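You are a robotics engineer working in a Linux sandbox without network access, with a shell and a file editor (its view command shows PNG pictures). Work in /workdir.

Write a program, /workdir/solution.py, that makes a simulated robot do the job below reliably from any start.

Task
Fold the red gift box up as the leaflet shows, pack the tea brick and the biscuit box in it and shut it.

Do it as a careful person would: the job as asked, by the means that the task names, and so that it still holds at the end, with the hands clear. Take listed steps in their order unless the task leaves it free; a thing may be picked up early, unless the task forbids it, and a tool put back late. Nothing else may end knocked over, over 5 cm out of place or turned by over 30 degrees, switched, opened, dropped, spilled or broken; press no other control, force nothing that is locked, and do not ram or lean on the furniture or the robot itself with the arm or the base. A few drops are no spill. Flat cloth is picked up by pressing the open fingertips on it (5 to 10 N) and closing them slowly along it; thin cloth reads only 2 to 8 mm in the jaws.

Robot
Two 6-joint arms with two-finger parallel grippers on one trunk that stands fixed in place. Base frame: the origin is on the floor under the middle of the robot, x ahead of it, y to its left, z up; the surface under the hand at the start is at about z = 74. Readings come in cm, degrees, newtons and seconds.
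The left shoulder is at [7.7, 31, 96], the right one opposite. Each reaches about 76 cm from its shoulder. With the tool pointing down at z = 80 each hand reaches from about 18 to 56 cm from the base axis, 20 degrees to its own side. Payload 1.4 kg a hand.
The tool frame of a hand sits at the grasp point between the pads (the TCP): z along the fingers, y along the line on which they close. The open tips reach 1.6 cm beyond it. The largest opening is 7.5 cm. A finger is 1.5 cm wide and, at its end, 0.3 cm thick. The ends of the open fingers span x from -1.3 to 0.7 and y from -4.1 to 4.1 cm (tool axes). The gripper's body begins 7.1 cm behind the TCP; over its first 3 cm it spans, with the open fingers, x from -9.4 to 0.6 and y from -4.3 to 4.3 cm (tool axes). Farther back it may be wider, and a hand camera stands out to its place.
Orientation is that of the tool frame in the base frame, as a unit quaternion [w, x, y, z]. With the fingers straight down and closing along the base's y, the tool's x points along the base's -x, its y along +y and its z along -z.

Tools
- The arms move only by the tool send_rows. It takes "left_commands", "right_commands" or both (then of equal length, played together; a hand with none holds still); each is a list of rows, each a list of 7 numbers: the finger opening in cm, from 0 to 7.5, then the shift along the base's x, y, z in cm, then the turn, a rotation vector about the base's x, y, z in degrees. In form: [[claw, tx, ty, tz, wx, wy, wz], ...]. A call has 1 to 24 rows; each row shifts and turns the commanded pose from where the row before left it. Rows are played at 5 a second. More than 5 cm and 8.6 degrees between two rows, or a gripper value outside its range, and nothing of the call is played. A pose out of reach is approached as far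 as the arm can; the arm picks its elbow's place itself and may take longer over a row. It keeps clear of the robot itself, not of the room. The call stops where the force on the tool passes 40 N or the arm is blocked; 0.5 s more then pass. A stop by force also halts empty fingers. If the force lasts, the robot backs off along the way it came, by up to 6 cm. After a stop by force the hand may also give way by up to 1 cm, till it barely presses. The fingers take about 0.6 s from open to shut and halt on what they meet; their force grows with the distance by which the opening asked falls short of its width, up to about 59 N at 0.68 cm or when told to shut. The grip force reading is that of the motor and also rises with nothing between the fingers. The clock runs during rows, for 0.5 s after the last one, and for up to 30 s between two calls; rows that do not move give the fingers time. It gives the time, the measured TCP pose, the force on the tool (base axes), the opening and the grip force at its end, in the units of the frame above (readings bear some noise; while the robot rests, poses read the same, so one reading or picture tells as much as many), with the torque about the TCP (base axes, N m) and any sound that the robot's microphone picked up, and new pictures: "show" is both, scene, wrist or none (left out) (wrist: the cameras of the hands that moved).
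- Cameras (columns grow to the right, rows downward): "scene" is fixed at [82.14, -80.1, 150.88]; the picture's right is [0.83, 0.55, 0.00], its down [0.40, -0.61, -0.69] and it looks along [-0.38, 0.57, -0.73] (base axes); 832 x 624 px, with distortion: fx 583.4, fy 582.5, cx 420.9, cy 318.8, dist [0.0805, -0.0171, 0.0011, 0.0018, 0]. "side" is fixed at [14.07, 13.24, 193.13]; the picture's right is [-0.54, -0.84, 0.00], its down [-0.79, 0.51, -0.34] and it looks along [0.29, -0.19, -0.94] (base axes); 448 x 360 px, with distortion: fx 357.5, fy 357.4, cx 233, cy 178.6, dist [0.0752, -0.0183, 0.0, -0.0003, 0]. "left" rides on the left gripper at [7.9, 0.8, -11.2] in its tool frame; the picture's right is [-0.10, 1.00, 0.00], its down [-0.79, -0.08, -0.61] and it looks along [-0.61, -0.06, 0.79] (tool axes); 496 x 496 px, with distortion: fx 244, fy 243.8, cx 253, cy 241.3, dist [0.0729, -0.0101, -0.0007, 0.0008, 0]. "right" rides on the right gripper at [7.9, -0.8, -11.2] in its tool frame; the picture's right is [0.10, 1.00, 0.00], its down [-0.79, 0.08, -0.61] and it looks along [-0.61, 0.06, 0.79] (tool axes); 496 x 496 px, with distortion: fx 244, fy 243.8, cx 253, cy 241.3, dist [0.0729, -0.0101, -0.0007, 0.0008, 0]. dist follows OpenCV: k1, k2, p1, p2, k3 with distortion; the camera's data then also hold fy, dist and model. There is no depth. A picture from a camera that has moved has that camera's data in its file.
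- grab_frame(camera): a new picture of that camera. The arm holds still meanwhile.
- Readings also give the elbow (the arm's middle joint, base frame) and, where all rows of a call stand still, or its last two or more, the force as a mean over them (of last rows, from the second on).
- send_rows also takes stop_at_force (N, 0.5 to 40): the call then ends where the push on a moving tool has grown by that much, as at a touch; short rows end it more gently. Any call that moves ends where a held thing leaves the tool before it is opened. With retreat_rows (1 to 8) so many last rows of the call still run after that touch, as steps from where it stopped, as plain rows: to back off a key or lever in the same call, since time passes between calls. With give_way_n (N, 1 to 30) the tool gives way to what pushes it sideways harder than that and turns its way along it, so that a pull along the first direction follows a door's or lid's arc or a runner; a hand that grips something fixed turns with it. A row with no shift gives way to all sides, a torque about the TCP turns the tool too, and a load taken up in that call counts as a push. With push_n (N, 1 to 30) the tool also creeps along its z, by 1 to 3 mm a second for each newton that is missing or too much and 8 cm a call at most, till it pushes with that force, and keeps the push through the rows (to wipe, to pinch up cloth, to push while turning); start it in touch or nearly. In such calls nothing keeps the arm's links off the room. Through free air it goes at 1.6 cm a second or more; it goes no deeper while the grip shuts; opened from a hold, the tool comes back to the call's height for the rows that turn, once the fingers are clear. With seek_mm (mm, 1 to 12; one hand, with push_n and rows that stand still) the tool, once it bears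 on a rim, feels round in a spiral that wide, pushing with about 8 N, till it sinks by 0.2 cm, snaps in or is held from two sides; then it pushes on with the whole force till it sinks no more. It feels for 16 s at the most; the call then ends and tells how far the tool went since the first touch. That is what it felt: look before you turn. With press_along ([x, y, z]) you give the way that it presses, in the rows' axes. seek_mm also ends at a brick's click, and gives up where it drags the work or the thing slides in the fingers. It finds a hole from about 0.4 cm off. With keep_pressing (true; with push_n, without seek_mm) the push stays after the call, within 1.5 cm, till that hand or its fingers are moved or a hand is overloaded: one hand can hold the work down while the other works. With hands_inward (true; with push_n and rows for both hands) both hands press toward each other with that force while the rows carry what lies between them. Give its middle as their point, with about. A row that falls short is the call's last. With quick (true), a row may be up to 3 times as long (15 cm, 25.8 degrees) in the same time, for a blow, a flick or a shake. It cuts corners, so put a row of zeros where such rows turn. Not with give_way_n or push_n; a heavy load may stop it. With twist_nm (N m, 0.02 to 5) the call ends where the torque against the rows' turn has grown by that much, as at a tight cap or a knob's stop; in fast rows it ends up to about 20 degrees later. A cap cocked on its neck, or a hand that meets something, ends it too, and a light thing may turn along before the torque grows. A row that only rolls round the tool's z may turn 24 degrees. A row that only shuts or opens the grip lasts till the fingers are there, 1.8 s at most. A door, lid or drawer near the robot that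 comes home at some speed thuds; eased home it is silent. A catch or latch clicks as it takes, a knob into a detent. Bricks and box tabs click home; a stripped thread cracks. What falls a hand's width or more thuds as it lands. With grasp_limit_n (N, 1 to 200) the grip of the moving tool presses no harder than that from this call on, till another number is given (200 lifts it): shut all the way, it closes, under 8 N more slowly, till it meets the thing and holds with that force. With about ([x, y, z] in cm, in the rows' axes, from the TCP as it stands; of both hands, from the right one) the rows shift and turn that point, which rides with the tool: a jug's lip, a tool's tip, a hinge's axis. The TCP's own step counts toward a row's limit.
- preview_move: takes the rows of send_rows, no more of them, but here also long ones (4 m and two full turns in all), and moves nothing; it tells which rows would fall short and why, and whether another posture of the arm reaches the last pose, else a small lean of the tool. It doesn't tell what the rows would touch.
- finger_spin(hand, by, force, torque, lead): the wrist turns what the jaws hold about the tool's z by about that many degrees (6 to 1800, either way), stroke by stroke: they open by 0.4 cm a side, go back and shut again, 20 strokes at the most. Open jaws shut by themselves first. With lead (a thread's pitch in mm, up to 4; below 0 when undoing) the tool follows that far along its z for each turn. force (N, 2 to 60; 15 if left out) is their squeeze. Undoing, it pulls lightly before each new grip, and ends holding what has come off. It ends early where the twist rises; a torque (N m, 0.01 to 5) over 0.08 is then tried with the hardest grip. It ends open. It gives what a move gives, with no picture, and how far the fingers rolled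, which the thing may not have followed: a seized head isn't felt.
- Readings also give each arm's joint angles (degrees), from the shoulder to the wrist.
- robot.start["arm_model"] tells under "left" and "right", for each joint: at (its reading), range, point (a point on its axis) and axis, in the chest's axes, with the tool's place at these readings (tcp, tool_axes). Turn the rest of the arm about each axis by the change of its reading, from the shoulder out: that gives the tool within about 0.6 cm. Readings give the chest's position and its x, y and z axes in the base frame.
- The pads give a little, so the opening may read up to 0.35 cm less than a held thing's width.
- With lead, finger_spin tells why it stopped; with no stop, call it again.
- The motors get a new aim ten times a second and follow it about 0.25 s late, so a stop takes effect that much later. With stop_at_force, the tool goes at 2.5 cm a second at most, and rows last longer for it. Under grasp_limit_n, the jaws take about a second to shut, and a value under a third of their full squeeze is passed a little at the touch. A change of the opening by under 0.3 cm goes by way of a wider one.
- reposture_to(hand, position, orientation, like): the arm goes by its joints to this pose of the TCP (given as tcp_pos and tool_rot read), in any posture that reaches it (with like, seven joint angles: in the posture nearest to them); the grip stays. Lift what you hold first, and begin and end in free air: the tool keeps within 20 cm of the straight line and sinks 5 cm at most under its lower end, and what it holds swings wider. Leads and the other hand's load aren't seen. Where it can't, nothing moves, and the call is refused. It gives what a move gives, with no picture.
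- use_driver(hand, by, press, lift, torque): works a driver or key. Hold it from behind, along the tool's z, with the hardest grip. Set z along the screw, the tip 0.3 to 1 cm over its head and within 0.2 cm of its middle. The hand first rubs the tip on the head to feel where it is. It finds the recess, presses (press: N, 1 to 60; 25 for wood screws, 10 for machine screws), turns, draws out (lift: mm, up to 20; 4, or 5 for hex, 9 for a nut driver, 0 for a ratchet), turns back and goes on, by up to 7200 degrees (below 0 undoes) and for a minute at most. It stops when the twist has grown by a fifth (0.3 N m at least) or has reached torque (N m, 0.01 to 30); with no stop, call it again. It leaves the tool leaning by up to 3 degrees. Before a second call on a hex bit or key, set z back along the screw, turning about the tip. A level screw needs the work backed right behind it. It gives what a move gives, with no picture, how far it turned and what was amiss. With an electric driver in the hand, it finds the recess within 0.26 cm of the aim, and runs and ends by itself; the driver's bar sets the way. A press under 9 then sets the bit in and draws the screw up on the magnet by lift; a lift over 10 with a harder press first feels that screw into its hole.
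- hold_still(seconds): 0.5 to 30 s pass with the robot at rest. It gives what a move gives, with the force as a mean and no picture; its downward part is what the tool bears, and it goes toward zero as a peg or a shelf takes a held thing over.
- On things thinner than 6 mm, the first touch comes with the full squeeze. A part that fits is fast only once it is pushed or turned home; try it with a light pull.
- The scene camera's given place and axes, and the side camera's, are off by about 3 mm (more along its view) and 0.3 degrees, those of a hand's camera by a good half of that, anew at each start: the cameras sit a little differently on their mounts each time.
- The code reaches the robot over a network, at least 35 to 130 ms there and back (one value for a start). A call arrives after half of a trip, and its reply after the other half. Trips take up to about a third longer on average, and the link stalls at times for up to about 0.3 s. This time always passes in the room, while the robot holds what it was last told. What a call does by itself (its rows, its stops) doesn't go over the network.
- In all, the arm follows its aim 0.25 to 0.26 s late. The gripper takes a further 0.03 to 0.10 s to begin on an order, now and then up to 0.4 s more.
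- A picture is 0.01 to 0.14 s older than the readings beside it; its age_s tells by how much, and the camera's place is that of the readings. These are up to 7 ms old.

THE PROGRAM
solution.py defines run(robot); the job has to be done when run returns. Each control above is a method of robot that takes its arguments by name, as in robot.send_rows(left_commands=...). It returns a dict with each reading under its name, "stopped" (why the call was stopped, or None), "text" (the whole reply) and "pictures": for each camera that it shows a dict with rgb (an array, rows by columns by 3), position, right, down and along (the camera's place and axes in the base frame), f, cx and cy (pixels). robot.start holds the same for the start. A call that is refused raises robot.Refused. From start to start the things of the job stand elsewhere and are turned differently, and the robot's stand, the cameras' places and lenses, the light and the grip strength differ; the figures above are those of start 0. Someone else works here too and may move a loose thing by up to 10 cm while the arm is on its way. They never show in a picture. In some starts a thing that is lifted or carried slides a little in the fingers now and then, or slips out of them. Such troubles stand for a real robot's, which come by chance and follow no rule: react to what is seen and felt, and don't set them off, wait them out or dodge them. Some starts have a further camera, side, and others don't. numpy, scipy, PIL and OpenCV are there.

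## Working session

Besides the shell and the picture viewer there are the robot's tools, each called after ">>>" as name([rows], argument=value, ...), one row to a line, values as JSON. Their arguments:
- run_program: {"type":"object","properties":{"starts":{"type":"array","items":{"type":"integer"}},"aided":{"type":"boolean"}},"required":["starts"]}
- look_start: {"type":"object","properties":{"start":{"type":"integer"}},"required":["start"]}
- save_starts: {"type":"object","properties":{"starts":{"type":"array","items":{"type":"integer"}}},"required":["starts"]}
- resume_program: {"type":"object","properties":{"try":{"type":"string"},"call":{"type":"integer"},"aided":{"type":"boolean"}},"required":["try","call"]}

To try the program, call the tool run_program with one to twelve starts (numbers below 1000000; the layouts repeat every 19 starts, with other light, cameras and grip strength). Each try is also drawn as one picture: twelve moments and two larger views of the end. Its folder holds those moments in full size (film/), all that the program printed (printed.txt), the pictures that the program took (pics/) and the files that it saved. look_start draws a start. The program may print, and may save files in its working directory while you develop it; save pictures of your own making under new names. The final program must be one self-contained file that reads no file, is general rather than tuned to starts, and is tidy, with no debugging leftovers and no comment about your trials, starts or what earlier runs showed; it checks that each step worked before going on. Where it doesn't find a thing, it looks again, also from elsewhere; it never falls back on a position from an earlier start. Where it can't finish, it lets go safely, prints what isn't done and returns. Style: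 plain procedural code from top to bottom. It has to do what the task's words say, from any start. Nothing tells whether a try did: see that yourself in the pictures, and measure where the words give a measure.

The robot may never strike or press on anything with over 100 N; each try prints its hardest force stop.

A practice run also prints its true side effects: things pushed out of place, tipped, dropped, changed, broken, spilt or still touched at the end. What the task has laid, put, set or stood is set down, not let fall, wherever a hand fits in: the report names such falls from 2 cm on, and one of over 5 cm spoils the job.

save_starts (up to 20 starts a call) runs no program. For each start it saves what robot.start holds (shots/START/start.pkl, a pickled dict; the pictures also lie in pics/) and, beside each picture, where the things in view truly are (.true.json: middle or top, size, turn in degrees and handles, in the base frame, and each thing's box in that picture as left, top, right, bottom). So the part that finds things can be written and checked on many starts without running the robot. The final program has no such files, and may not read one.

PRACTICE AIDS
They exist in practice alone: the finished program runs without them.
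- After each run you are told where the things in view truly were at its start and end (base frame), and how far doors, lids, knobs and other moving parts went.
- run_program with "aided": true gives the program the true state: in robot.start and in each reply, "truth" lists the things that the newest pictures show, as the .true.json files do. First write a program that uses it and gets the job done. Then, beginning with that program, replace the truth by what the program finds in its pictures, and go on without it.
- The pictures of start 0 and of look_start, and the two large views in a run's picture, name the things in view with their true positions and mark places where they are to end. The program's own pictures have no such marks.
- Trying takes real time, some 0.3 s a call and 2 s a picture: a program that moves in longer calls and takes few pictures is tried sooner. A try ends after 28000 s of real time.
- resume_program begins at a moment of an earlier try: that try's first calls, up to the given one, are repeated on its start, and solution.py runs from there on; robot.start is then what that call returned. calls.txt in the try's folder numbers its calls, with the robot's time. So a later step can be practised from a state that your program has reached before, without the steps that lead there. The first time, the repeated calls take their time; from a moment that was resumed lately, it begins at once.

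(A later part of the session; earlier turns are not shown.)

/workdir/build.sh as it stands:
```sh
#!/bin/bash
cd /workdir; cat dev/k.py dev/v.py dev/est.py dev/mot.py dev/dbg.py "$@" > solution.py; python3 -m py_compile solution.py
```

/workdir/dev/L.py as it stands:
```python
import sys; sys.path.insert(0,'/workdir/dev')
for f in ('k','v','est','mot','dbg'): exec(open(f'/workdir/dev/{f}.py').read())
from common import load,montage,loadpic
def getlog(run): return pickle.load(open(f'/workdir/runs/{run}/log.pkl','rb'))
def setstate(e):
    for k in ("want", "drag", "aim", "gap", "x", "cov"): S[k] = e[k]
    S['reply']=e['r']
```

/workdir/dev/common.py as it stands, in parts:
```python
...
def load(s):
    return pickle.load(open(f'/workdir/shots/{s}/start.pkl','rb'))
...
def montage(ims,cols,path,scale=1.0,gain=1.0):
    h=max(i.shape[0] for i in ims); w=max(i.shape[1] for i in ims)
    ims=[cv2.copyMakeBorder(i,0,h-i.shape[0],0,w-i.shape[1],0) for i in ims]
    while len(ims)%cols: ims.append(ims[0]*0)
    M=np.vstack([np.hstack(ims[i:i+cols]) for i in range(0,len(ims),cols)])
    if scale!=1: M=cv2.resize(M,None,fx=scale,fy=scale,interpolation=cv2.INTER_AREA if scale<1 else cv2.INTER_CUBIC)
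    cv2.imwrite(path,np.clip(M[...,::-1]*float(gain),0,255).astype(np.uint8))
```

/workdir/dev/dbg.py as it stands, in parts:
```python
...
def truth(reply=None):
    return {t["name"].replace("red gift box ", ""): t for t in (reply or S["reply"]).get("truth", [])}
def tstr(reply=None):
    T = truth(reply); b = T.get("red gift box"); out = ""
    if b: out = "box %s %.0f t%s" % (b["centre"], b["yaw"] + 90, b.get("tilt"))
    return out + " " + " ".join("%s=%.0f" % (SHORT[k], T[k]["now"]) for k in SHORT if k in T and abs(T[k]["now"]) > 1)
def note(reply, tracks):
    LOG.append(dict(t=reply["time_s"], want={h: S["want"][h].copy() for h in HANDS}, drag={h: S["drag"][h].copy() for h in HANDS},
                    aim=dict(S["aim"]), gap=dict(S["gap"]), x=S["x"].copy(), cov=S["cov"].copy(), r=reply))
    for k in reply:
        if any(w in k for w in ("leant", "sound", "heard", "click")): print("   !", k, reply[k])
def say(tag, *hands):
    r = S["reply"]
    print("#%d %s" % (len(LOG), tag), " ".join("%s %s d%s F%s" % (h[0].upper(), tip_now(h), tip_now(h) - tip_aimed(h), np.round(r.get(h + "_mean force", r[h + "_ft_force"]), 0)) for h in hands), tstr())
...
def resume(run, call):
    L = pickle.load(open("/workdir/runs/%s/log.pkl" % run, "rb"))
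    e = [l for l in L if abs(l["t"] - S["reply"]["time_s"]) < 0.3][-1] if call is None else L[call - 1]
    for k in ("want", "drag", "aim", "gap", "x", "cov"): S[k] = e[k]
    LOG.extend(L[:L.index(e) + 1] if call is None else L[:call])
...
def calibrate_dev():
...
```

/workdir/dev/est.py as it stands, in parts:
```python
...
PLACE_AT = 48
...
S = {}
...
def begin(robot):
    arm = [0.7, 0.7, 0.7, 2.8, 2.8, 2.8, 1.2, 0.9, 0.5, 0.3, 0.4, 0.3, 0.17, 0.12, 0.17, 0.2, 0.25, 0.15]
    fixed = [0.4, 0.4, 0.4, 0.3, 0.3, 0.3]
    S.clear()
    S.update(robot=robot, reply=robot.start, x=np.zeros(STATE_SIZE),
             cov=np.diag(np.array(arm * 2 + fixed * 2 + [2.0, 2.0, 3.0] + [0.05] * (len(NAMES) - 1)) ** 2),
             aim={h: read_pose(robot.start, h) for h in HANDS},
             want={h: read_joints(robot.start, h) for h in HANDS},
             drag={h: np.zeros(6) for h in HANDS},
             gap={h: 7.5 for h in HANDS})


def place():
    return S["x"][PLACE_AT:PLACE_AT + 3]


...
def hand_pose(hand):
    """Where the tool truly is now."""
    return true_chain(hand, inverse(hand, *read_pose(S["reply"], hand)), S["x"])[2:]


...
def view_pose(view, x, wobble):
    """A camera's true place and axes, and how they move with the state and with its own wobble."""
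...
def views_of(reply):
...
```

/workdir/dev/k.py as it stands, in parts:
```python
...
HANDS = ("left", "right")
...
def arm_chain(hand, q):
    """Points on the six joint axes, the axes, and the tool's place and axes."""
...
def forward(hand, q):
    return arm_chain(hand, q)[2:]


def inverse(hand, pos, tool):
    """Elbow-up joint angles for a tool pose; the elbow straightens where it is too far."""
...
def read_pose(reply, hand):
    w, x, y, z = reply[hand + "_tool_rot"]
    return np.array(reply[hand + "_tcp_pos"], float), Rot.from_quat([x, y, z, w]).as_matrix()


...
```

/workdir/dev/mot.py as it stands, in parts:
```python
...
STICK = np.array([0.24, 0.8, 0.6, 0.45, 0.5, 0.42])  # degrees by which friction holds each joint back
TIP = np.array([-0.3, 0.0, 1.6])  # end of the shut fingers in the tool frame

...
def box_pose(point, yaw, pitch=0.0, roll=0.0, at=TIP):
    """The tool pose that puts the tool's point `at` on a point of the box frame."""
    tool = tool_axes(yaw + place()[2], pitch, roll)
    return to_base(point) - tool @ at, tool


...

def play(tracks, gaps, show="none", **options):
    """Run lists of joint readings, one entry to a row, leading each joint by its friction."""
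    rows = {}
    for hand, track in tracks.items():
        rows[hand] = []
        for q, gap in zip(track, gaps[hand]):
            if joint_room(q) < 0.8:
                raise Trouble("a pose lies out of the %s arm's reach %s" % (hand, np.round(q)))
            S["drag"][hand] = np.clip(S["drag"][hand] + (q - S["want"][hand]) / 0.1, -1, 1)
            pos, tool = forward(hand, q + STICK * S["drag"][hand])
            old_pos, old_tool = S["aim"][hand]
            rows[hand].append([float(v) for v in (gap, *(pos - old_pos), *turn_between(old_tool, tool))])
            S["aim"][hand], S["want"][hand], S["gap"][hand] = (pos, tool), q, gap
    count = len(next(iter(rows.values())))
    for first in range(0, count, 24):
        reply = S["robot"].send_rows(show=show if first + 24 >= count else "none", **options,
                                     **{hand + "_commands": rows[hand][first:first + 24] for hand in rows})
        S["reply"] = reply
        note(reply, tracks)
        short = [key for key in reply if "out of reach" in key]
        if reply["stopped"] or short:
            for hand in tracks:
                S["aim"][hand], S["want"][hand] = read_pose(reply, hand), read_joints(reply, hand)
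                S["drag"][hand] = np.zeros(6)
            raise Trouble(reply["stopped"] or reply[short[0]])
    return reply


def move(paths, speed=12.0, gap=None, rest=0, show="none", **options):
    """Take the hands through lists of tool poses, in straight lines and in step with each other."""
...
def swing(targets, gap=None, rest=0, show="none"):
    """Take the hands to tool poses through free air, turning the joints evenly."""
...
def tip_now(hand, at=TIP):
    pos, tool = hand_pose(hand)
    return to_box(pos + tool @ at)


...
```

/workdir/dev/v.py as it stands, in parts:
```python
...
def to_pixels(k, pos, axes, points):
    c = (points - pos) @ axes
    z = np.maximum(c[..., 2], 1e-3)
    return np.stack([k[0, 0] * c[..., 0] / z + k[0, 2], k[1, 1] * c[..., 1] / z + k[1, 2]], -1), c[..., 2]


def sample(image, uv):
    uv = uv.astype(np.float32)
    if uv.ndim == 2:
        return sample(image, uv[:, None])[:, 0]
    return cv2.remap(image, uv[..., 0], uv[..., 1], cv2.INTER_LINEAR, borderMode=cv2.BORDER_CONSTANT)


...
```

View /workdir/dev/m.png

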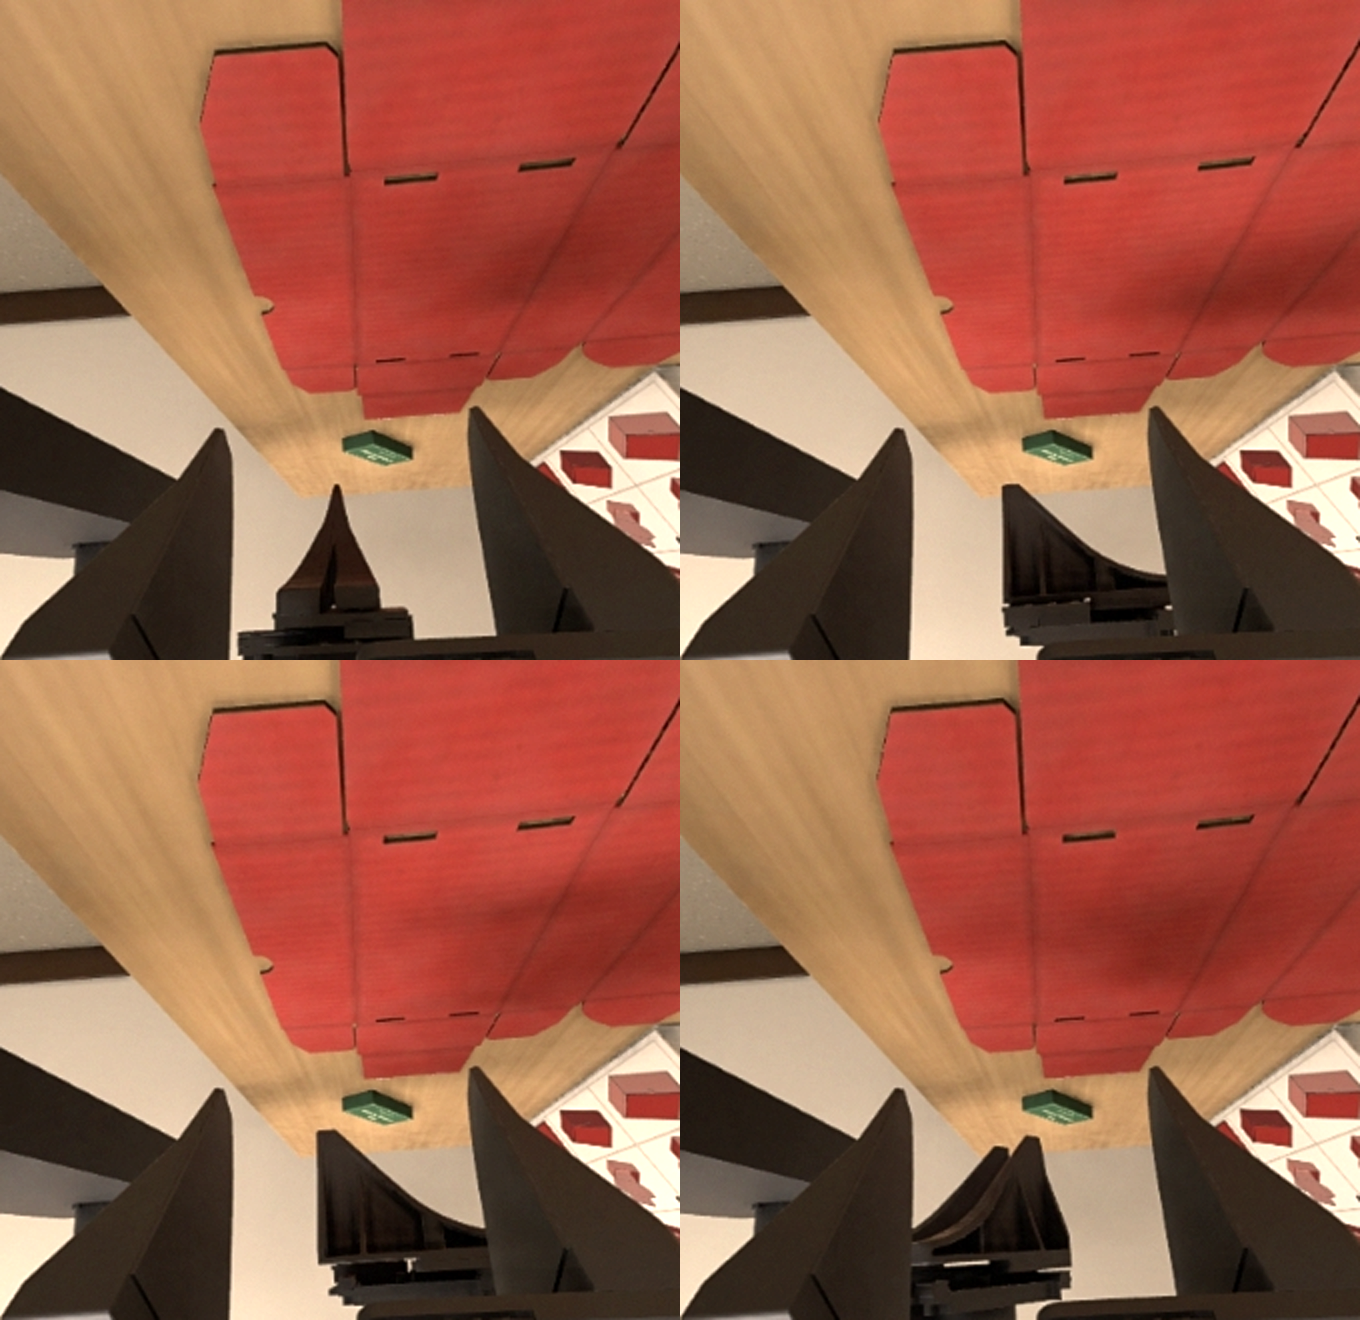

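```bash
cd /workdir; python3 - <<'EOF'
exec(open('dev/L.py').read())
L=getlog('004_start18')
E=[e for e in L if 'left' in e['r']['pictures']][-4:]
ims=[]
for e,(plane,off) in zip(E,(('yz',-0.3),('xz',0.5),('xz',4.0))):
    setstate(e); v=[v for v in views_of(e['r']) if v['name']=='left'][0]
    pos,axes,_,_=view_pose(v,S['x'],np.zeros(6)); p,R=hand_pose('right')
    a=np.arange(-11,11,1/30); z=np.arange(-12,3,1/30); A,Z=np.meshgrid(a,z)
    P=np.stack([np.full_like(A,off),A,Z] if plane=='yz' else [A,np.full_like(A,off),Z],-1)@R.T+p
    im=sample(v['rgb'],to_pixels(v['k'],pos,axes,P)[0]); im=np.clip(255*(im/200.)**0.6,0,255).astype(np.uint8)
    for k in range(-10,11,2): cv2.line(im,((k+11)*30,0),((k+11)*30,450),(0,255,255) if k else (255,255,0),1)
    for k in range(-12,3,2): cv2.line(im,(0,(k+12)*30),(660,(k+12)*30),(0,255,255) if k else (255,255,0),1)
    ims.append(im)
montage(ims[:2],2,'dev/m.png')
for h in HANDS:
    X=[];Y=[]
    for e in L:
        r=e['r']
        if h+'_mean force' not in r: continue
        q=inverse(h,*read_pose(r,h)); qc=inverse(h,*e['aim'][h]); P,A,tcp,R=arm_chain(h,q)
        F=np.array(r[h+'_mean force']); T=np.array(r[h+'_torque'])
        tau=np.array([A[j]@(np.cross(tcp-P[j],F)/100+T) for j in range(6)])
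        X.append(np.radians(q-qc)); Y.append(tau)
    X=np.array(X);Y=np.array(Y)
    for j in range(6):
        k=abs(X[:,j])>np.percentile(abs(X[:,j]),75); print(h,j,np.round(np.percentile(Y[k,j]/X[k,j],[25,50,75]),1),end=' ')
    print()
EOF
```

```text
left 0 [32.5 55.8 66.3] left 1 [53.  61.8 72.8] left 2 [43.6 79.3 91.4] left 3 [ 4.3  9.7 15.3] left 4 [-0.1  3.6 15.4] left 5 [2.6 4.4 5.4] 
right 0 [20.1 28.2 60.5] right 1 [59.  60.5 67.3] right 2 [28.8 54.5 78.6] right 3 [ 4.4 11.2 14.3] right 4 [-6.3 -3.7 16.9] right 5 [ 1.2  7.3 10. ] 
```

View /workdir/dev/m.png

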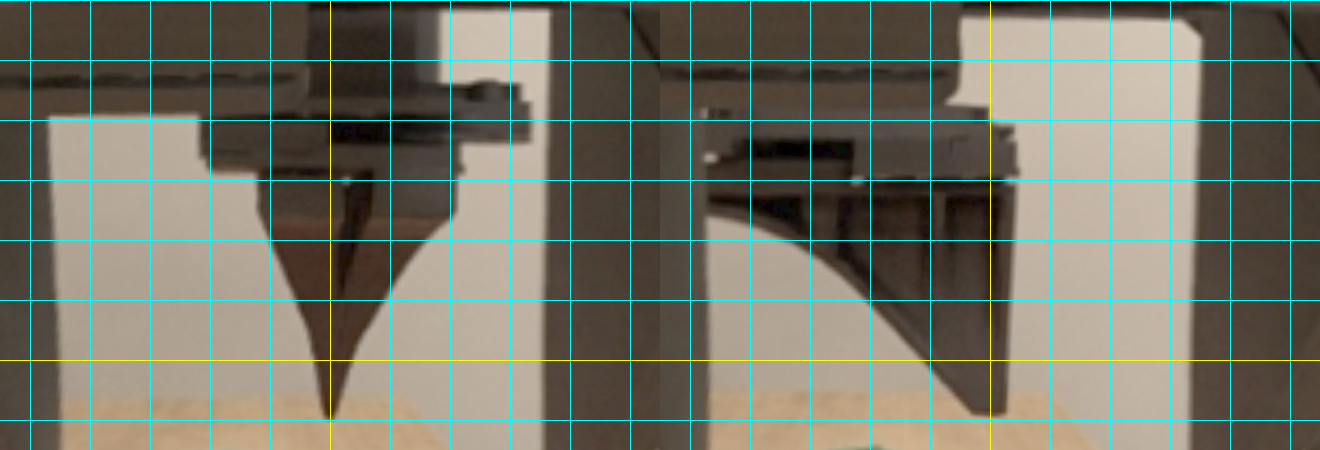

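```bash
cd /workdir; python3 - <<'EOF'
s=open('dev/mot.py').read()
s=s.replace('''TIP = np.array([-0.3, 0.0, 1.6])''','''STIFF = np.array([70.0, 70.0, 80.0, 14.0, 14.0, 8.0])  # N m per radian of each joint's servo
TIP = np.array([0.0, 0.0, 1.75])''')
s=s.replace('''def play(tracks, gaps, show="none", **options):
    """Run lists of joint readings, one entry to a row, leading each joint by its friction."""
    rows = {}
    for hand, track in tracks.items():
        rows[hand] = []
        for q, gap in zip(track, gaps[hand]):
''','''def lead_for(hand, q, force):
    """Degrees by which the joints must be led for the fingertips to push with this force."""
    points, axes, pos, tool = arm_chain(hand, q)
    return np.degrees(np.sum(axes * np.cross(pos + tool @ TIP - points, force), 1) / 100 / STIFF)


def play(tracks, gaps, show="none", push=None, **options):
    """Run lists of joint readings, one entry to a row, leading each joint by its friction and its load."""
    rows = {}
    for hand, track in tracks.items():
        rows[hand] = []
        before = S["push"][hand]
        after = S["push"][hand] = np.array((push or {}).get(hand, before), float)
        for i, (q, gap) in enumerate(zip(track, gaps[hand])):
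            force = before + (after - before) * min(1.0, (i + 1) / min(3, len(track)))
''')
s=s.replace('''            pos, tool = forward(hand, q + STICK * S["drag"][hand])
''','''            pos, tool = forward(hand, q + STICK * S["drag"][hand] + lead_for(hand, q, force))
''')
s=s.replace('''                S["drag"][hand] = np.zeros(6)
''','''                S["drag"][hand], S["push"][hand] = np.zeros(6), np.zeros(3)
''')
open('dev/mot.py','w').write(s)
s=open('dev/est.py').read()
s=s.replace('''             gap={h: 7.5''','''             push={h: np.zeros(3) for h in HANDS},
             gap={h: 7.5''')
open('dev/est.py','w').write(s)
s=open('dev/dbg.py').read()
s=s.replace('aim=dict(S["aim"]),','aim=dict(S["aim"]), push=dict(S["push"]),').replace('"aim", "gap"','"aim", "push", "gap"')
open('dev/dbg.py','w').write(s)
EOF
sed -i 's/"aim", "gap"/"aim", "push", "gap"/' dev/L.py
cat > dev/e2.py <<'EOF'
def main():
    calibrate_dev()
    L,Rr='left','right'
    oL=(-90,15,8); oR=(90,10,-20)
    swing({L:box_pose((4.5,5,6),*oL),Rr:box_pose((-13.6,-2.5,6),*oR)},show='both')
    move({L:[box_pose((4.5,5,0.45),*oL)],Rr:[box_pose((-13.6,-2.5,0.2),*oR)]},speed=6)
    move({L:[],Rr:[]},rest=4,push={L:(0,0,-14),Rr:(0,0,-1.5)}); say('down',L,Rr)
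    move({Rr:[box_pose((-12.0,-2.5,0.2),*oR)]},speed=2,rest=2,show='both'); say('edge',L,Rr)
    def arc(a,r): return box_pose((-5.9-r*np.cos(np.radians(a))-0.2,-2.5,0.2+r*np.sin(np.radians(a))),*oR)
    move({Rr:[arc(10,5.8)]},speed=2,rest=1,push={Rr:(0,0,0)}); say('10',Rr)
    move({Rr:[arc(20,5.6)]},speed=2,rest=1,show='both'); say('20',Rr)
    cur=20
    for a in (40,60,90,110,130):
        move({Rr:[arc(b,5.2) for b in range(cur+10,a+1,10)]},speed=6,rest=2); say('to %d'%a,Rr)
        cur=max(a-60,10)
        move({Rr:[arc(b,5.2) for b in range(a-10,cur-1,-10)]},speed=6,rest=2); say('back %d'%cur,Rr)
    move({Rr:[arc(50,6),arc(50,12)]},rest=2,show='both'); say('off',L,Rr)
    for i in range(3):
        move({Rr:[]},rest=24); say('wait')
EOF
./build.sh dev/e2.py; python3 - <<'EOF'
exec(open('dev/L.py').read())
# beam: triangulate from start 0 scene + side
d=load(0)['pictures']
def ray(c,u):
    k=np.array([[c['f'],0,c['cx']],[0,c['fy'],c['cy']],[0,0,1]]); p=cv2.undistortPoints(np.float32([[u]]),k,c['dist'])[0,0]
    return c['position'],c['right']*p[0]+c['down']*p[1]+c['along']
o,v=ray(d['scene'],(408,104)); print(o+v*(30-o[1])/v[1])
for z in (84,86):
  for u in ((473,93),(208,303),(104,247),(214,327)):
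    o,v=ray(d['scene'],u); print(z,o+v*(z-o[2])/v[2])
EOF
```

```text
[ 5.85 30.   84.28]
84 [15.76 43.78 84.  ]
84 [ 16.71 -43.04  84.  ]
84 [ -8.67 -43.16  84.  ]
84 [ 21.46 -46.2   84.  ]
86 [17.74 40.08 86.  ]
86 [ 18.66 -44.14  86.  ]
86 [ -5.95 -44.27  86.  ]
86 [ 23.27 -47.22  86.  ]
```

>>> run_program(starts=[18], aided=true)

```text
start 18: the program ran to its end; ended at 55 s after 23 calls; force stops 0; side effects: gift box is still touched; picture: runs/005_start18/film.png
truly, at the start (base frame, cm): red gift box middle [39.9, -1.8, 74.1], turned -92.0 degrees; tea brick middle [61.8, 20.9, 75.0], turned 143.0 degrees; red gift box inside top [40.3, -1.8, 74.3], turned -92.0 degrees; biscuit box middle [39.8, -35.1, 74.9], turned -59.0 degrees; red gift box right wall top middle [39.5, -18.5, 74.1], turned to 0.0 degrees (shut 90.0, open 0.0); red gift box right outer wall middle [39.6, -14.9, 74.1], turned to -0.0 degrees (shut 90.0, open 0.0); red gift box right inner wall middle [39.4, -22.0, 74.1], turned to 0.0 degrees (shut 90.0, open 0.0); red gift box right front ear middle [30.6, -13.7, 74.1], turned to -0.0 degrees (shut 90.0, open 0.0); red gift box right back ear middle [48.6, -14.2, 74.1], turned to 0.0 degrees (shut 90.0, open 0.0); red gift box front wall middle [30.8, -1.6, 74.1], turned to 0.0 degrees (shut 90.0, open 0.0); red gift box back wall middle [49.1, -2.1, 74.1], turned to -0.0 degrees (shut 90.0, open 0.0); red gift box right lid wing middle [57.8, -13.4, 74.1], turned to 0.0 degrees (shut 90.0, open 0.0); red gift box lid middle [58.1, -2.3, 74.1], turned to -0.0 degrees (shut 90.0, open 0.0); red gift box left front ear middle [31.3, 10.5, 74.1], turned to -0.0 degrees (shut 90.0, open 0.0); red gift box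 left outer wall middle [40.3, 11.3, 74.1], turned to -0.0 degrees (shut 90.0, open 0.0); red gift box left back ear middle [49.3, 10.1, 74.1], turned to 0.0 degrees (shut 90.0, open 0.0)
truly, at the end (base frame, cm): red gift box middle [40.0, -1.8, 74.1], turned -92.0 degrees; tea brick middle [61.8, 20.9, 75.0], turned 143.0 degrees; red gift box inside top [40.4, -1.8, 74.3], turned -92.0 degrees; biscuit box middle [39.8, -35.1, 74.9], turned -59.0 degrees; red gift box front wall middle [30.8, -1.6, 74.2], turned to -0.0 degrees (shut 90.0, open 0.0); red gift box back wall middle [49.1, -2.1, 74.1], turned to 0.0 degrees (shut 90.0, open 0.0); red gift box left back ear middle [49.3, 10.0, 74.2], turned to 0.0 degrees (shut 90.0, open 0.0); red gift box left outer wall middle [40.3, 11.3, 74.2], turned to 0.0 degrees (shut 90.0, open 0.0); red gift box right front ear middle [30.6, -13.7, 74.2], turned to -0.0 degrees (shut 90.0, open 0.0); red gift box left wall top middle [40.4, 14.9, 74.2], turned to -0.0 degrees (shut 90.0, open 0.0); red gift box right outer wall middle [39.6, -14.9, 74.2], turned to 0.0 degrees (shut 90.0, open 0.0); red gift box left front ear middle [31.3, 10.5, 74.2], turned to 0.0 degrees (shut 90.0, open 0.0); red gift box lid middle [58.1, -2.3, 74.2], turned to -0.0 degrees (shut 90.0, open 0.0); red gift box left lid wing middle [58.5, 8.8, 74.1], turned to 0.0 degrees (shut 90.0, open 0.0); red gift box left inner wall middle [40.5, 18.4, 74.2], turned to -0.0 degrees (shut 90.0, open 0.0); red gift box right wall top middle [39.5, -18.5, 74.2], turned to -0.0 degrees (shut 90.0, open 0.0)
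truly, parts that move: red gift box right wall top turns from 90 (shut) to 0 (open) degrees: 0 at the start, 0 to 0 on the way, -0 at the end; red gift box right outer wall turns from 90 (shut) to 0 (open) degrees: -0 at the start, -0 to -0 on the way, 0 at the end; red gift box right inner wall turns from 90 (shut) to 0 (open) degrees: 0 at the start, 0 to 0 on the way, 0 at the end; red gift box right front ear turns from 90 (shut) to 0 (open) degrees: -0 at the start, -0 to -0 on the way, -0 at the end; red gift box right back ear turns from 90 (shut) to 0 (open) degrees: 0 at the start, 0 to 0 on the way, 0 at the end; red gift box front wall turns from 90 (shut) to 0 (open) degrees: 0 at the start, 0 to 0 on the way, -0 at the end; red gift box back wall turns from 90 (shut) to 0 (open) degrees: -0 at the start, -0 to -0 on the way, 0 at the end; red gift box right lid wing turns from 90 (shut) to 0 (open) degrees: 0 at the start, 0 to 0 on the way, 0 at the end
left 0.81 [40.2  -2.32 -1.49]; left 0.77 [40.19 -2.3  -1.49]; left 0.63 [40.18 -2.28 -1.5 ]; left 0.90 [40.17 -2.29 -1.49]; right 0.80 [40.   -2.1  -1.53]; right 0.78 [40.01 -2.14 -1.52]; right 0.65 [39.98 -2.13 -1.52]; right 0.90 [39.95 -2.11 -1.55]; 
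 [ 0.1  -0.18  0.29  1.36  0.7  -0.89  0.49 -0.24 -0.03  0.02 -0.12 -0.02  0.14  0.03 -0.03 -0.06 -0.07 -0.01] 
 [-0.44 -0.27  0.18  4.11 -2.69  0.8   1.64 -0.93 -0.24 -0.06 -0.15 -0.08  0.28 -0.04  0.   -0.02 -0.17  0.01]
#13 down L [4.21 5.13 0.16] d[-0.28  0.12 -0.29] F[-2.  1. 18.] R [-13.64  -2.75   0.37] d[-0.03 -0.24  0.17] F[-1. -1.  8.] box [40.0, -1.8, 74.1] -2 t0 
#14 edge L [4.22 5.13 0.15] d[-0.27  0.12 -0.3 ] F[-1.  1. 18.] R [-13.55  -2.78   0.33] d[-1.4  -0.37  0.14] F[-8. -3. 12.] box [40.0, -1.8, 74.1] -2 t0 
#15 10 R [-12.24  -2.71   0.95] d[-0.41 -0.19 -0.25] F[-1.  0. -1.] box [40.0, -1.8, 74.1] -2 t0 
#16 20 R [-11.64  -2.31   1.95] d[-0.27  0.21 -0.16] F[-1.  0. -3.] box [40.0, -1.8, 74.1] -2 t0 
#17 to 40 R [-10.21  -2.44   3.54] d[-0.12  0.08  0.  ] F[-0. -1. -2.] box [40.0, -1.8, 74.1] -2 t0 
#18 back 10 R [-11.16  -2.92   0.89] d[-0.07 -0.3  -0.21] F[0. 0. 1.] box [40.0, -1.8, 74.1] -2 t0 
#19 to 60 R [-8.82 -2.37  4.73] d[0.03 0.03 0.04] F[-1. -1. -1.] box [40.0, -1.8, 74.1] -2 t0 
#20 back 10 R [-11.1   -2.91   0.94] d[-0.01 -0.29 -0.16] F[ 0. -0.  2.] box [40.0, -1.8, 74.1] -2 t0 
#21 to 90 R [-6.21 -2.44  5.31] d[ 0.05 -0.06 -0.08] F[-2. -2.  0.] box [40.0, -1.8, 74.1] -2 t0 
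#22 back 30 R [-10.53  -2.93   2.59] d[-0.05 -0.31 -0.2 ] F[ 0. -0.  1.] box [40.0, -1.8, 74.1] -2 t0 
TROUBLE row 7 (row 7: the arm would meet the other arm; short by 0.6 cm and 0.0 degrees)
```

```bash
cd /workdir; cat > dev/e2.py <<'EOF'
def main():
    resume('005_start18',10)
    L,Rr='left','right'
    oL=(-90,30,10); oR=(90,20,-15); Y=0
    swing({L:box_pose((4.5,6.5,6),*oL),Rr:box_pose((-13.2,Y,6),*oR)},show='both')
    move({L:[box_pose((4.5,6.5,0.7),*oL)],Rr:[box_pose((-13.2,Y,0.3),*oR)]},speed=6)
    move({L:[],Rr:[]},rest=4,push={L:(0,0,-12),Rr:(0,0,0)}); say('down',L,Rr)
    for x,z in ((-11.5,0.3),(-11.5,0.6),(-11.5,0.9),(-11.5,1.2),(-11.3,1.6),(-11.1,2.2)):
        move({Rr:[box_pose((x,Y,z),*oR)]},speed=1,rest=2); say('edge',Rr)
    def arc(a,r): return box_pose((-5.9-r*np.cos(np.radians(a))-0.2,Y,0.4+r*np.sin(np.radians(a))),*oR)
    move({Rr:[]},rest=1,show='both')
    cur=20
    for a in (40,60,90,110,130):
        move({Rr:[arc(b,5.2) for b in range(cur+10,a+1,10)]},speed=6,rest=2); say('to %d'%a,Rr)
        cur=max(a-60,10)
        move({Rr:[arc(b,5.2) for b in range(a-10,cur-1,-10)]},speed=6,rest=2); say('back %d'%cur,Rr)
    move({Rr:[arc(50,6),arc(50,12)]},rest=2,show='both'); say('off',L,Rr)
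    for i in range(3):
        move({Rr:[]},rest=24); say('wait')
EOF
./build.sh dev/e2.py; head -12 runs/005_start18/calls.txt | tail -3
```

```text
10 30.4 s send_rows
11 33.6 s send_rows
12 35.2 s send_rows
```

>>> resume_program(try="005_start18", call=10, aided=true)

```text
start 18: the program ran to its end; ended at 87 s after 24 calls; force stops 0; side effects: gift box is still touched; picture: runs/006_start18/film.png
truly, at the start (base frame, cm): red gift box middle [39.9, -1.8, 74.1], turned -92.0 degrees; tea brick middle [61.8, 20.9, 75.0], turned 143.0 degrees; red gift box inside top [40.3, -1.8, 74.3], turned -92.0 degrees; biscuit box middle [39.8, -35.1, 74.9], turned -59.0 degrees; red gift box right wall top middle [39.5, -18.5, 74.1], turned to 0.0 degrees (shut 90.0, open 0.0); red gift box right outer wall middle [39.6, -14.9, 74.1], turned to -0.0 degrees (shut 90.0, open 0.0); red gift box right inner wall middle [39.4, -22.0, 74.1], turned to 0.0 degrees (shut 90.0, open 0.0); red gift box right front ear middle [30.6, -13.7, 74.1], turned to -0.0 degrees (shut 90.0, open 0.0); red gift box right back ear middle [48.6, -14.2, 74.1], turned to 0.0 degrees (shut 90.0, open 0.0); red gift box front wall middle [30.8, -1.6, 74.1], turned to 0.0 degrees (shut 90.0, open 0.0); red gift box back wall middle [49.1, -2.1, 74.1], turned to -0.0 degrees (shut 90.0, open 0.0); red gift box right lid wing middle [57.8, -13.4, 74.1], turned to 0.0 degrees (shut 90.0, open 0.0); red gift box lid middle [58.1, -2.3, 74.1], turned to -0.0 degrees (shut 90.0, open 0.0); red gift box left front ear middle [31.3, 10.5, 74.1], turned to -0.0 degrees (shut 90.0, open 0.0); red gift box left outer wall middle [40.3, 11.3, 74.1], turned to -0.0 degrees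 (shut 90.0, open 0.0); red gift box left back ear middle [49.3, 10.1, 74.1], turned to 0.0 degrees (shut 90.0, open 0.0)
truly, at the end (base frame, cm): red gift box middle [40.0, -1.8, 74.1], turned -92.0 degrees; tea brick middle [61.8, 20.9, 75.0], turned 143.0 degrees; red gift box inside top [40.4, -1.9, 74.3], turned -92.0 degrees; biscuit box middle [39.8, -35.1, 74.9], turned -59.0 degrees; red gift box left back ear middle [49.3, 10.0, 74.2], turned to 0.0 degrees (shut 90.0, open 0.0); red gift box left outer wall middle [40.3, 11.2, 74.2], turned to 0.0 degrees (shut 90.0, open 0.0); red gift box back wall middle [49.1, -2.1, 74.1], turned to 0.0 degrees (shut 90.0, open 0.0); red gift box left wall top middle [40.4, 14.8, 74.2], turned to -0.0 degrees (shut 90.0, open 0.0); red gift box front wall middle [30.9, -1.6, 74.2], turned to -0.0 degrees (shut 90.0, open 0.0); red gift box left inner wall middle [40.5, 18.4, 74.2], turned to -0.0 degrees (shut 90.0, open 0.0); red gift box left front ear middle [31.3, 10.5, 74.1], turned to 0.0 degrees (shut 90.0, open 0.0); red gift box left lid wing middle [58.5, 8.8, 74.1], turned to 0.0 degrees (shut 90.0, open 0.0); red gift box lid middle [58.1, -2.4, 74.2], turned to -0.0 degrees (shut 90.0, open 0.0); red gift box right front ear middle [30.6, -13.7, 74.2], turned to -0.0 degrees (shut 90.0, open 0.0); red gift box right back ear middle [48.7, -14.2, 74.2], turned to -0.0 degrees (shut 90.0, open 0.0); red gift box right outer wall middle [39.6, -14.9, 74.2], turned to -0.0 degrees (shut 90.0, open 0.0)
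truly, parts that move: red gift box right wall top turns from 90 (shut) to 0 (open) degrees: 0 at the start, 0 to 0 on the way, -0 at the end; red gift box right outer wall turns from 90 (shut) to 0 (open) degrees: -0 at the start, -0 to -0 on the way, -0 at the end; red gift box right inner wall turns from 90 (shut) to 0 (open) degrees: 0 at the start, 0 to 0 on the way, 0 at the end; red gift box right front ear turns from 90 (shut) to 0 (open) degrees: -0 at the start, -0 to -0 on the way, -0 at the end; red gift box right back ear turns from 90 (shut) to 0 (open) degrees: 0 at the start, 0 to 0 on the way, -0 at the end; red gift box front wall turns from 90 (shut) to 0 (open) degrees: 0 at the start, 0 to 0 on the way, -0 at the end; red gift box back wall turns from 90 (shut) to 0 (open) degrees: -0 at the start, -0 to -0 on the way, 0 at the end; red gift box right lid wing turns from 90 (shut) to 0 (open) degrees: 0 at the start, 0 to 0 on the way, 0 at the end
#13 down L [4.11 6.7  0.36] d[-0.38  0.19 -0.34] F[-1.  2. 17.] R [-13.31  -0.26   0.48] d[-0.09 -0.25  0.19] F[-0. -1.  5.] box [40.0, -1.8, 74.1] -2 t0 
#14 edge R [-13.08  -0.37   0.44] d[-1.41 -0.46  0.15] F[-6. -4. 10.] box [40.0, -1.8, 74.1] -2 t0 
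#15 edge R [-12.09  -0.01   0.78] d[-0.58  0.    0.19] F[-1. -0.  0.] box [40.0, -1.8, 74.1] -2 t0 
#16 edge R [-11.96  -0.02   0.87] d[-0.44 -0.01 -0.02] F[-1.  0. -1.] box [40.0, -1.8, 74.1] -2 t0 
#17 edge R [-11.79   0.12   1.16] d[-0.27  0.13 -0.03] F[-0.  0. -2.] box [40.0, -1.8, 74.1] -2 t0 
#18 edge R [-11.54   0.13   1.48] d[-0.23  0.14 -0.11] F[-0. -0. -2.] box [40.0, -1.8, 74.1] -2 t0 
#19 edge R [-11.35   0.15   2.19] d[-0.23  0.16  0.  ] F[-1. -0. -2.] box [40.0, -1.8, 74.1] -2 t0 
#21 to 40 R [-10.09  -0.04   3.88] d[ 0.01 -0.03  0.15] F[-1. -0. -2.] box [40.0, -1.8, 74.1] -2 t0 
#22 back 10 R [-11.17  -0.49   1.14] d[-0.09 -0.37 -0.16] F[ 1. -0.  1.] box [40.0, -1.8, 74.1] -2 t0 
#23 to 60 R [-8.89  0.13  4.94] d[-0.02  0.02  0.05] F[-1. -0. -2.] box [40.0, -1.8, 74.1] -2 t0 
#24 back 10 R [-11.12  -0.3    1.17] d[-0.04 -0.19 -0.13] F[ 1. -0.  1.] box [40.0, -1.8, 74.1] -2 t0 
#25 to 90 R [-6.25 -0.02  5.5 ] d[ 0.02 -0.15 -0.09] F[-2. -2.  0.] box [40.0, -1.8, 74.1] -2 t0 
#26 back 30 R [-10.62  -0.49   2.79] d[-0.16 -0.38 -0.2 ] F[ 1. -0.  1.] box [40.0, -1.8, 74.1] -2 t0 
#27 to 110 R [-4.57  0.09  5.26] d[-0.07 -0.05 -0.02] F[-2. -2.  0.] box [40.0, -1.8, 74.1] -2 t0 
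#28 back 50 R [-9.39 -0.3   4.23] d[-0.08 -0.18 -0.15] F[1. 1. 1.] box [40.0, -1.8, 74.1] -2 t0 
#29 to 130 R [-2.98  0.25  4.34] d[-0.04  0.11 -0.03] F[-2. -2.  1.] box [40.0, -1.8, 74.1] -2 t0 
#30 back 70 R [-7.84 -0.25  5.11] d[-0.1  -0.12 -0.17] F[ 2.  2. -0.] box [40.0, -1.8, 74.1] -2 t0 
#31 off L [4.13 6.69 0.36] d[-0.36  0.19 -0.34] F[-2.  2. 17.] R [-13.76  -0.     9.74] d[0.07 0.01 0.16] F[ 0.  0. -1.] box [40.0, -1.8, 74.1] -2 t0 
#32 wait  box [40.0, -1.8, 74.1] -2 t0 
#33 wait  box [40.0, -1.8, 74.1] -2 t0 
#34 wait  box [40.0, -1.8, 74.1] -2 t0
```

```bash
cd /workdir; cat >> dev/dbg.py <<'EOF'
def sync_place(off):
    b = truth()["red gift box"]
    S["x"][PLACE_AT:PLACE_AT + 2] = np.array(b["centre"][:2]) + off
def place_offset():
    return place()[:2] - np.array(truth()["red gift box"]["centre"][:2])
EOF
cat > dev/e3.py <<'EOF'
def main():
    resume('005_start18',10)
    L,Rr='left','right'
    off=place_offset()
    oL=(-90,20,10); Y=1
    swing({L:box_pose((4.0,3,6),*oL),Rr:box_pose((-13.2,Y,6),90,0,-15)},show='both')
    for gap,pitch,roll in ((0,0,-15),(0,0,-30),(6,0,-20),(6,0,-35),(0,0,0),(0,20,-30)):
        print('---',gap,pitch,roll)
        sync_place(off)
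        at=TIP+[0.6*(pitch>0),gap/2,0]
        P=lambda x,z: box_pose((x,Y,z),90,pitch,roll,at)
        move({L:[box_pose((4.0,3,2),*oL)],Rr:[P(-13.1,3)]},gap={Rr:gap})
        move({L:[box_pose((4.0,3,0.6),*oL)],Rr:[P(-13.1,0.3)]},speed=6)
        move({L:[],Rr:[]},rest=3,push={L:(0,0,-6),Rr:(0,0,-1)}); print(tip_now(Rr,at),tstr())
        move({L:[box_pose((2.5,3,0.6),*oL)]},speed=2,rest=2); print(tip_now(Rr,at),tstr())
        move({L:[],Rr:[]},rest=3,push={L:(0,0,-12),Rr:(3,0,0)})
        for x,z in ((-12.8,0.6),(-12.7,1.0),(-12.5,1.8)):
            move({Rr:[P(x,z)]},speed=1.5,rest=1); print(tip_now(Rr,at),S['reply']['right_ft_force'],tstr())
        move({Rr:[P(-15,2),P(-15,4)]},push={Rr:(0,0,0)},rest=1); print(tstr())
        move({L:[box_pose((3.7,3,0.6),*oL)]},push={L:(0,0,-5)},speed=3,rest=1)
        move({L:[box_pose((3.7,3,2),*oL)]},push={L:(0,0,0)},rest=1)
EOF
./build.sh dev/e3.py
```

```text
(no output)
```

>>> resume_program(try="005_start18", call=10, aided=true)

```text
start 18: the program ran to its end; ended at 50 s after 14 calls; force stops 0; side effects: none; picture: runs/007_start18/film.png
truly, at the start (base frame, cm): red gift box middle [39.9, -1.8, 74.1], turned -92.0 degrees; tea brick middle [61.8, 20.9, 75.0], turned 143.0 degrees; red gift box inside top [40.3, -1.8, 74.3], turned -92.0 degrees; biscuit box middle [39.8, -35.1, 74.9], turned -59.0 degrees; red gift box right wall top middle [39.5, -18.5, 74.1], turned to 0.0 degrees (shut 90.0, open 0.0); red gift box right outer wall middle [39.6, -14.9, 74.1], turned to -0.0 degrees (shut 90.0, open 0.0); red gift box right inner wall middle [39.4, -22.0, 74.1], turned to 0.0 degrees (shut 90.0, open 0.0); red gift box right front ear middle [30.6, -13.7, 74.1], turned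 to -0.0 degrees (shut 90.0, open 0.0); red gift box right back ear middle [48.6, -14.2, 74.1], turned to 0.0 degrees (shut 90.0, open 0.0); red gift box front wall middle [30.8, -1.6, 74.1], turned to 0.0 degrees (shut 90.0, open 0.0); red gift box back wall middle [49.1, -2.1, 74.1], turned to -0.0 degrees (shut 90.0, open 0.0); red gift box right lid wing middle [57.8, -13.4, 74.1], turned to 0.0 degrees (shut 90.0, open 0.0); red gift box lid middle [58.1, -2.3, 74.1], turned to -0.0 degrees (shut 90.0, open 0.0); red gift box left front ear middle [31.3, 10.5, 74.1], turned to -0.0 degrees (shut 90.0, open 0.0); red gift box left outer wall middle [40.3, 11.3, 74.1], turned to -0.0 degrees (shut 90.0, open 0.0); red gift box left back ear middle [49.3, 10.1, 74.1], turned to 0.0 degrees (shut 90.0, open 0.0)
truly, at the end (base frame, cm): red gift box middle [39.9, -1.8, 74.2], turned -92.0 degrees; tea brick middle [61.8, 20.9, 75.0], turned 143.0 degrees; red gift box inside top [40.3, -1.8, 74.3], turned -92.0 degrees; biscuit box middle [39.8, -35.1, 74.9], turned -59.0 degrees; red gift box front wall middle [30.8, -1.6, 74.2], turned to 0.0 degrees (shut 90.0, open 0.0); red gift box back wall middle [49.1, -2.1, 74.1], turned to 0.0 degrees (shut 90.0, open 0.0); red gift box left back ear middle [49.3, 10.1, 74.2], turned to 0.0 degrees (shut 90.0, open 0.0); red gift box left outer wall middle [40.3, 11.3, 74.2], turned to 0.0 degrees (shut 90.0, open 0.0); red gift box left front ear middle [31.2, 10.5, 74.2], turned to 0.0 degrees (shut 90.0, open 0.0); red gift box left wall top middle [40.4, 14.9, 74.2], turned to -0.0 degrees (shut 90.0, open 0.0); red gift box right front ear middle [30.6, -13.7, 74.2], turned to 0.0 degrees (shut 90.0, open 0.0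); red gift box lid middle [58.1, -2.3, 74.2], turned to 0.0 degrees (shut 90.0, open 0.0); red gift box left lid wing middle [58.4, 8.8, 74.2], turned to 0.0 degrees (shut 90.0, open 0.0); red gift box right back ear middle [48.6, -14.2, 74.2], turned to 0.0 degrees (shut 90.0, open 0.0); red gift box right outer wall middle [39.6, -14.9, 74.2], turned to 0.0 degrees (shut 90.0, open 0.0); red gift box left inner wall middle [40.5, 18.4, 74.2], turned to -0.0 degrees (shut 90.0, open 0.0)
truly, parts that move: red gift box right wall top turns from 90 (shut) to 0 (open) degrees: 0 at the start, 0 to 0 on the way, 0 at the end; red gift box right outer wall turns from 90 (shut) to 0 (open) degrees: -0 at the start, -0 to -0 on the way, 0 at the end; red gift box right inner wall turns from 90 (shut) to 0 (open) degrees: 0 at the start, 0 to 0 on the way, 0 at the end; red gift box right front ear turns from 90 (shut) to 0 (open) degrees: -0 at the start, -0 to -0 on the way, 0 at the end; red gift box right back ear turns from 90 (shut) to 0 (open) degrees: 0 at the start, 0 to 0 on the way, 0 at the end; red gift box front wall turns from 90 (shut) to 0 (open) degrees: 0 at the start, 0 to 0 on the way, 0 at the end; red gift box back wall turns from 90 (shut) to 0 (open) degrees: -0 at the start, -0 to -0 on the way, 0 at the end; red gift box right lid wing turns from 90 (shut) to 0 (open) degrees: 0 at the start, 0 to 0 on the way, 0 at the end
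--- 0 0 -15
[-13.17   0.9    0.27] box [39.9, -1.8, 74.1] -2 t0 
[-13.18   0.89   0.27] box [39.9, -1.8, 74.1] -2 t0 
[-12.05   0.88   0.77] [-1.0, -1.1, 0.3] box [39.9, -1.8, 74.1] -2 t0 
[-11.46   1.17   1.32] [-0.8, 0.7, -1.1] box [39.9, -1.8, 74.1] -2 t0 
[-11.28   1.21   2.11] [0.1, 0.1, -1.6] box [39.9, -1.8, 74.1] -2 t0 
box [39.9, -1.8, 74.1] -2 t0 
--- 0 0 -30
TROUBLE row 2 (row 2: the arm would meet the robot's body; short by 0.8 cm and 0.0 degrees)
```

```bash
cd /workdir; cat > dev/e3.py <<'EOF'
def main():
    resume('005_start18',10)
    L,Rr='left','right'
    off=place_offset()
    oL=(-90,20,10); Y=1
    swing({L:box_pose((4.0,3,6),*oL),Rr:box_pose((-13.2,Y,6),90,0,-15)},show='both')
    for gap,pitch,roll in ((0,0,-15),(0,0,0),(6,0,-12),(0,20,-15)):
        print('---',gap,pitch,roll)
        sync_place(off)
        at=TIP+[0.6*(pitch>0),gap/2,0]
        P=lambda x,z: box_pose((x,Y,z),90,pitch,roll,at)
        move({L:[box_pose((4.0,3,2),*oL)],Rr:[P(-13.3,3)]},gap={Rr:gap})
        move({L:[box_pose((4.0,3,0.6),*oL)],Rr:[P(-13.3,0.0)]},speed=6)
        move({L:[],Rr:[]},rest=3,push={L:(0,0,-15)}); print(tip_now(Rr,at),tstr())
        for x,z in ((-12.3,0),(-11.3,0),(-10.3,0),(-10.3,0.3),(-10.3,0.6),(-10.5,1.0),(-10.5,1.6),(-10.5,2.4)):
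            move({Rr:[P(x,z)]},speed=2,rest=1); print(x,z,tip_now(Rr,at),S['reply']['right_ft_force'],tstr()[4:])
        move({Rr:[P(-15,2),P(-15,4)]},push={Rr:(0,0,0)},rest=1); print(tstr())
        move({L:[box_pose((4,3,2),*oL)]},push={L:(0,0,0)},rest=1)
EOF
./build.sh dev/e3.py
```

```text
(no output)
```

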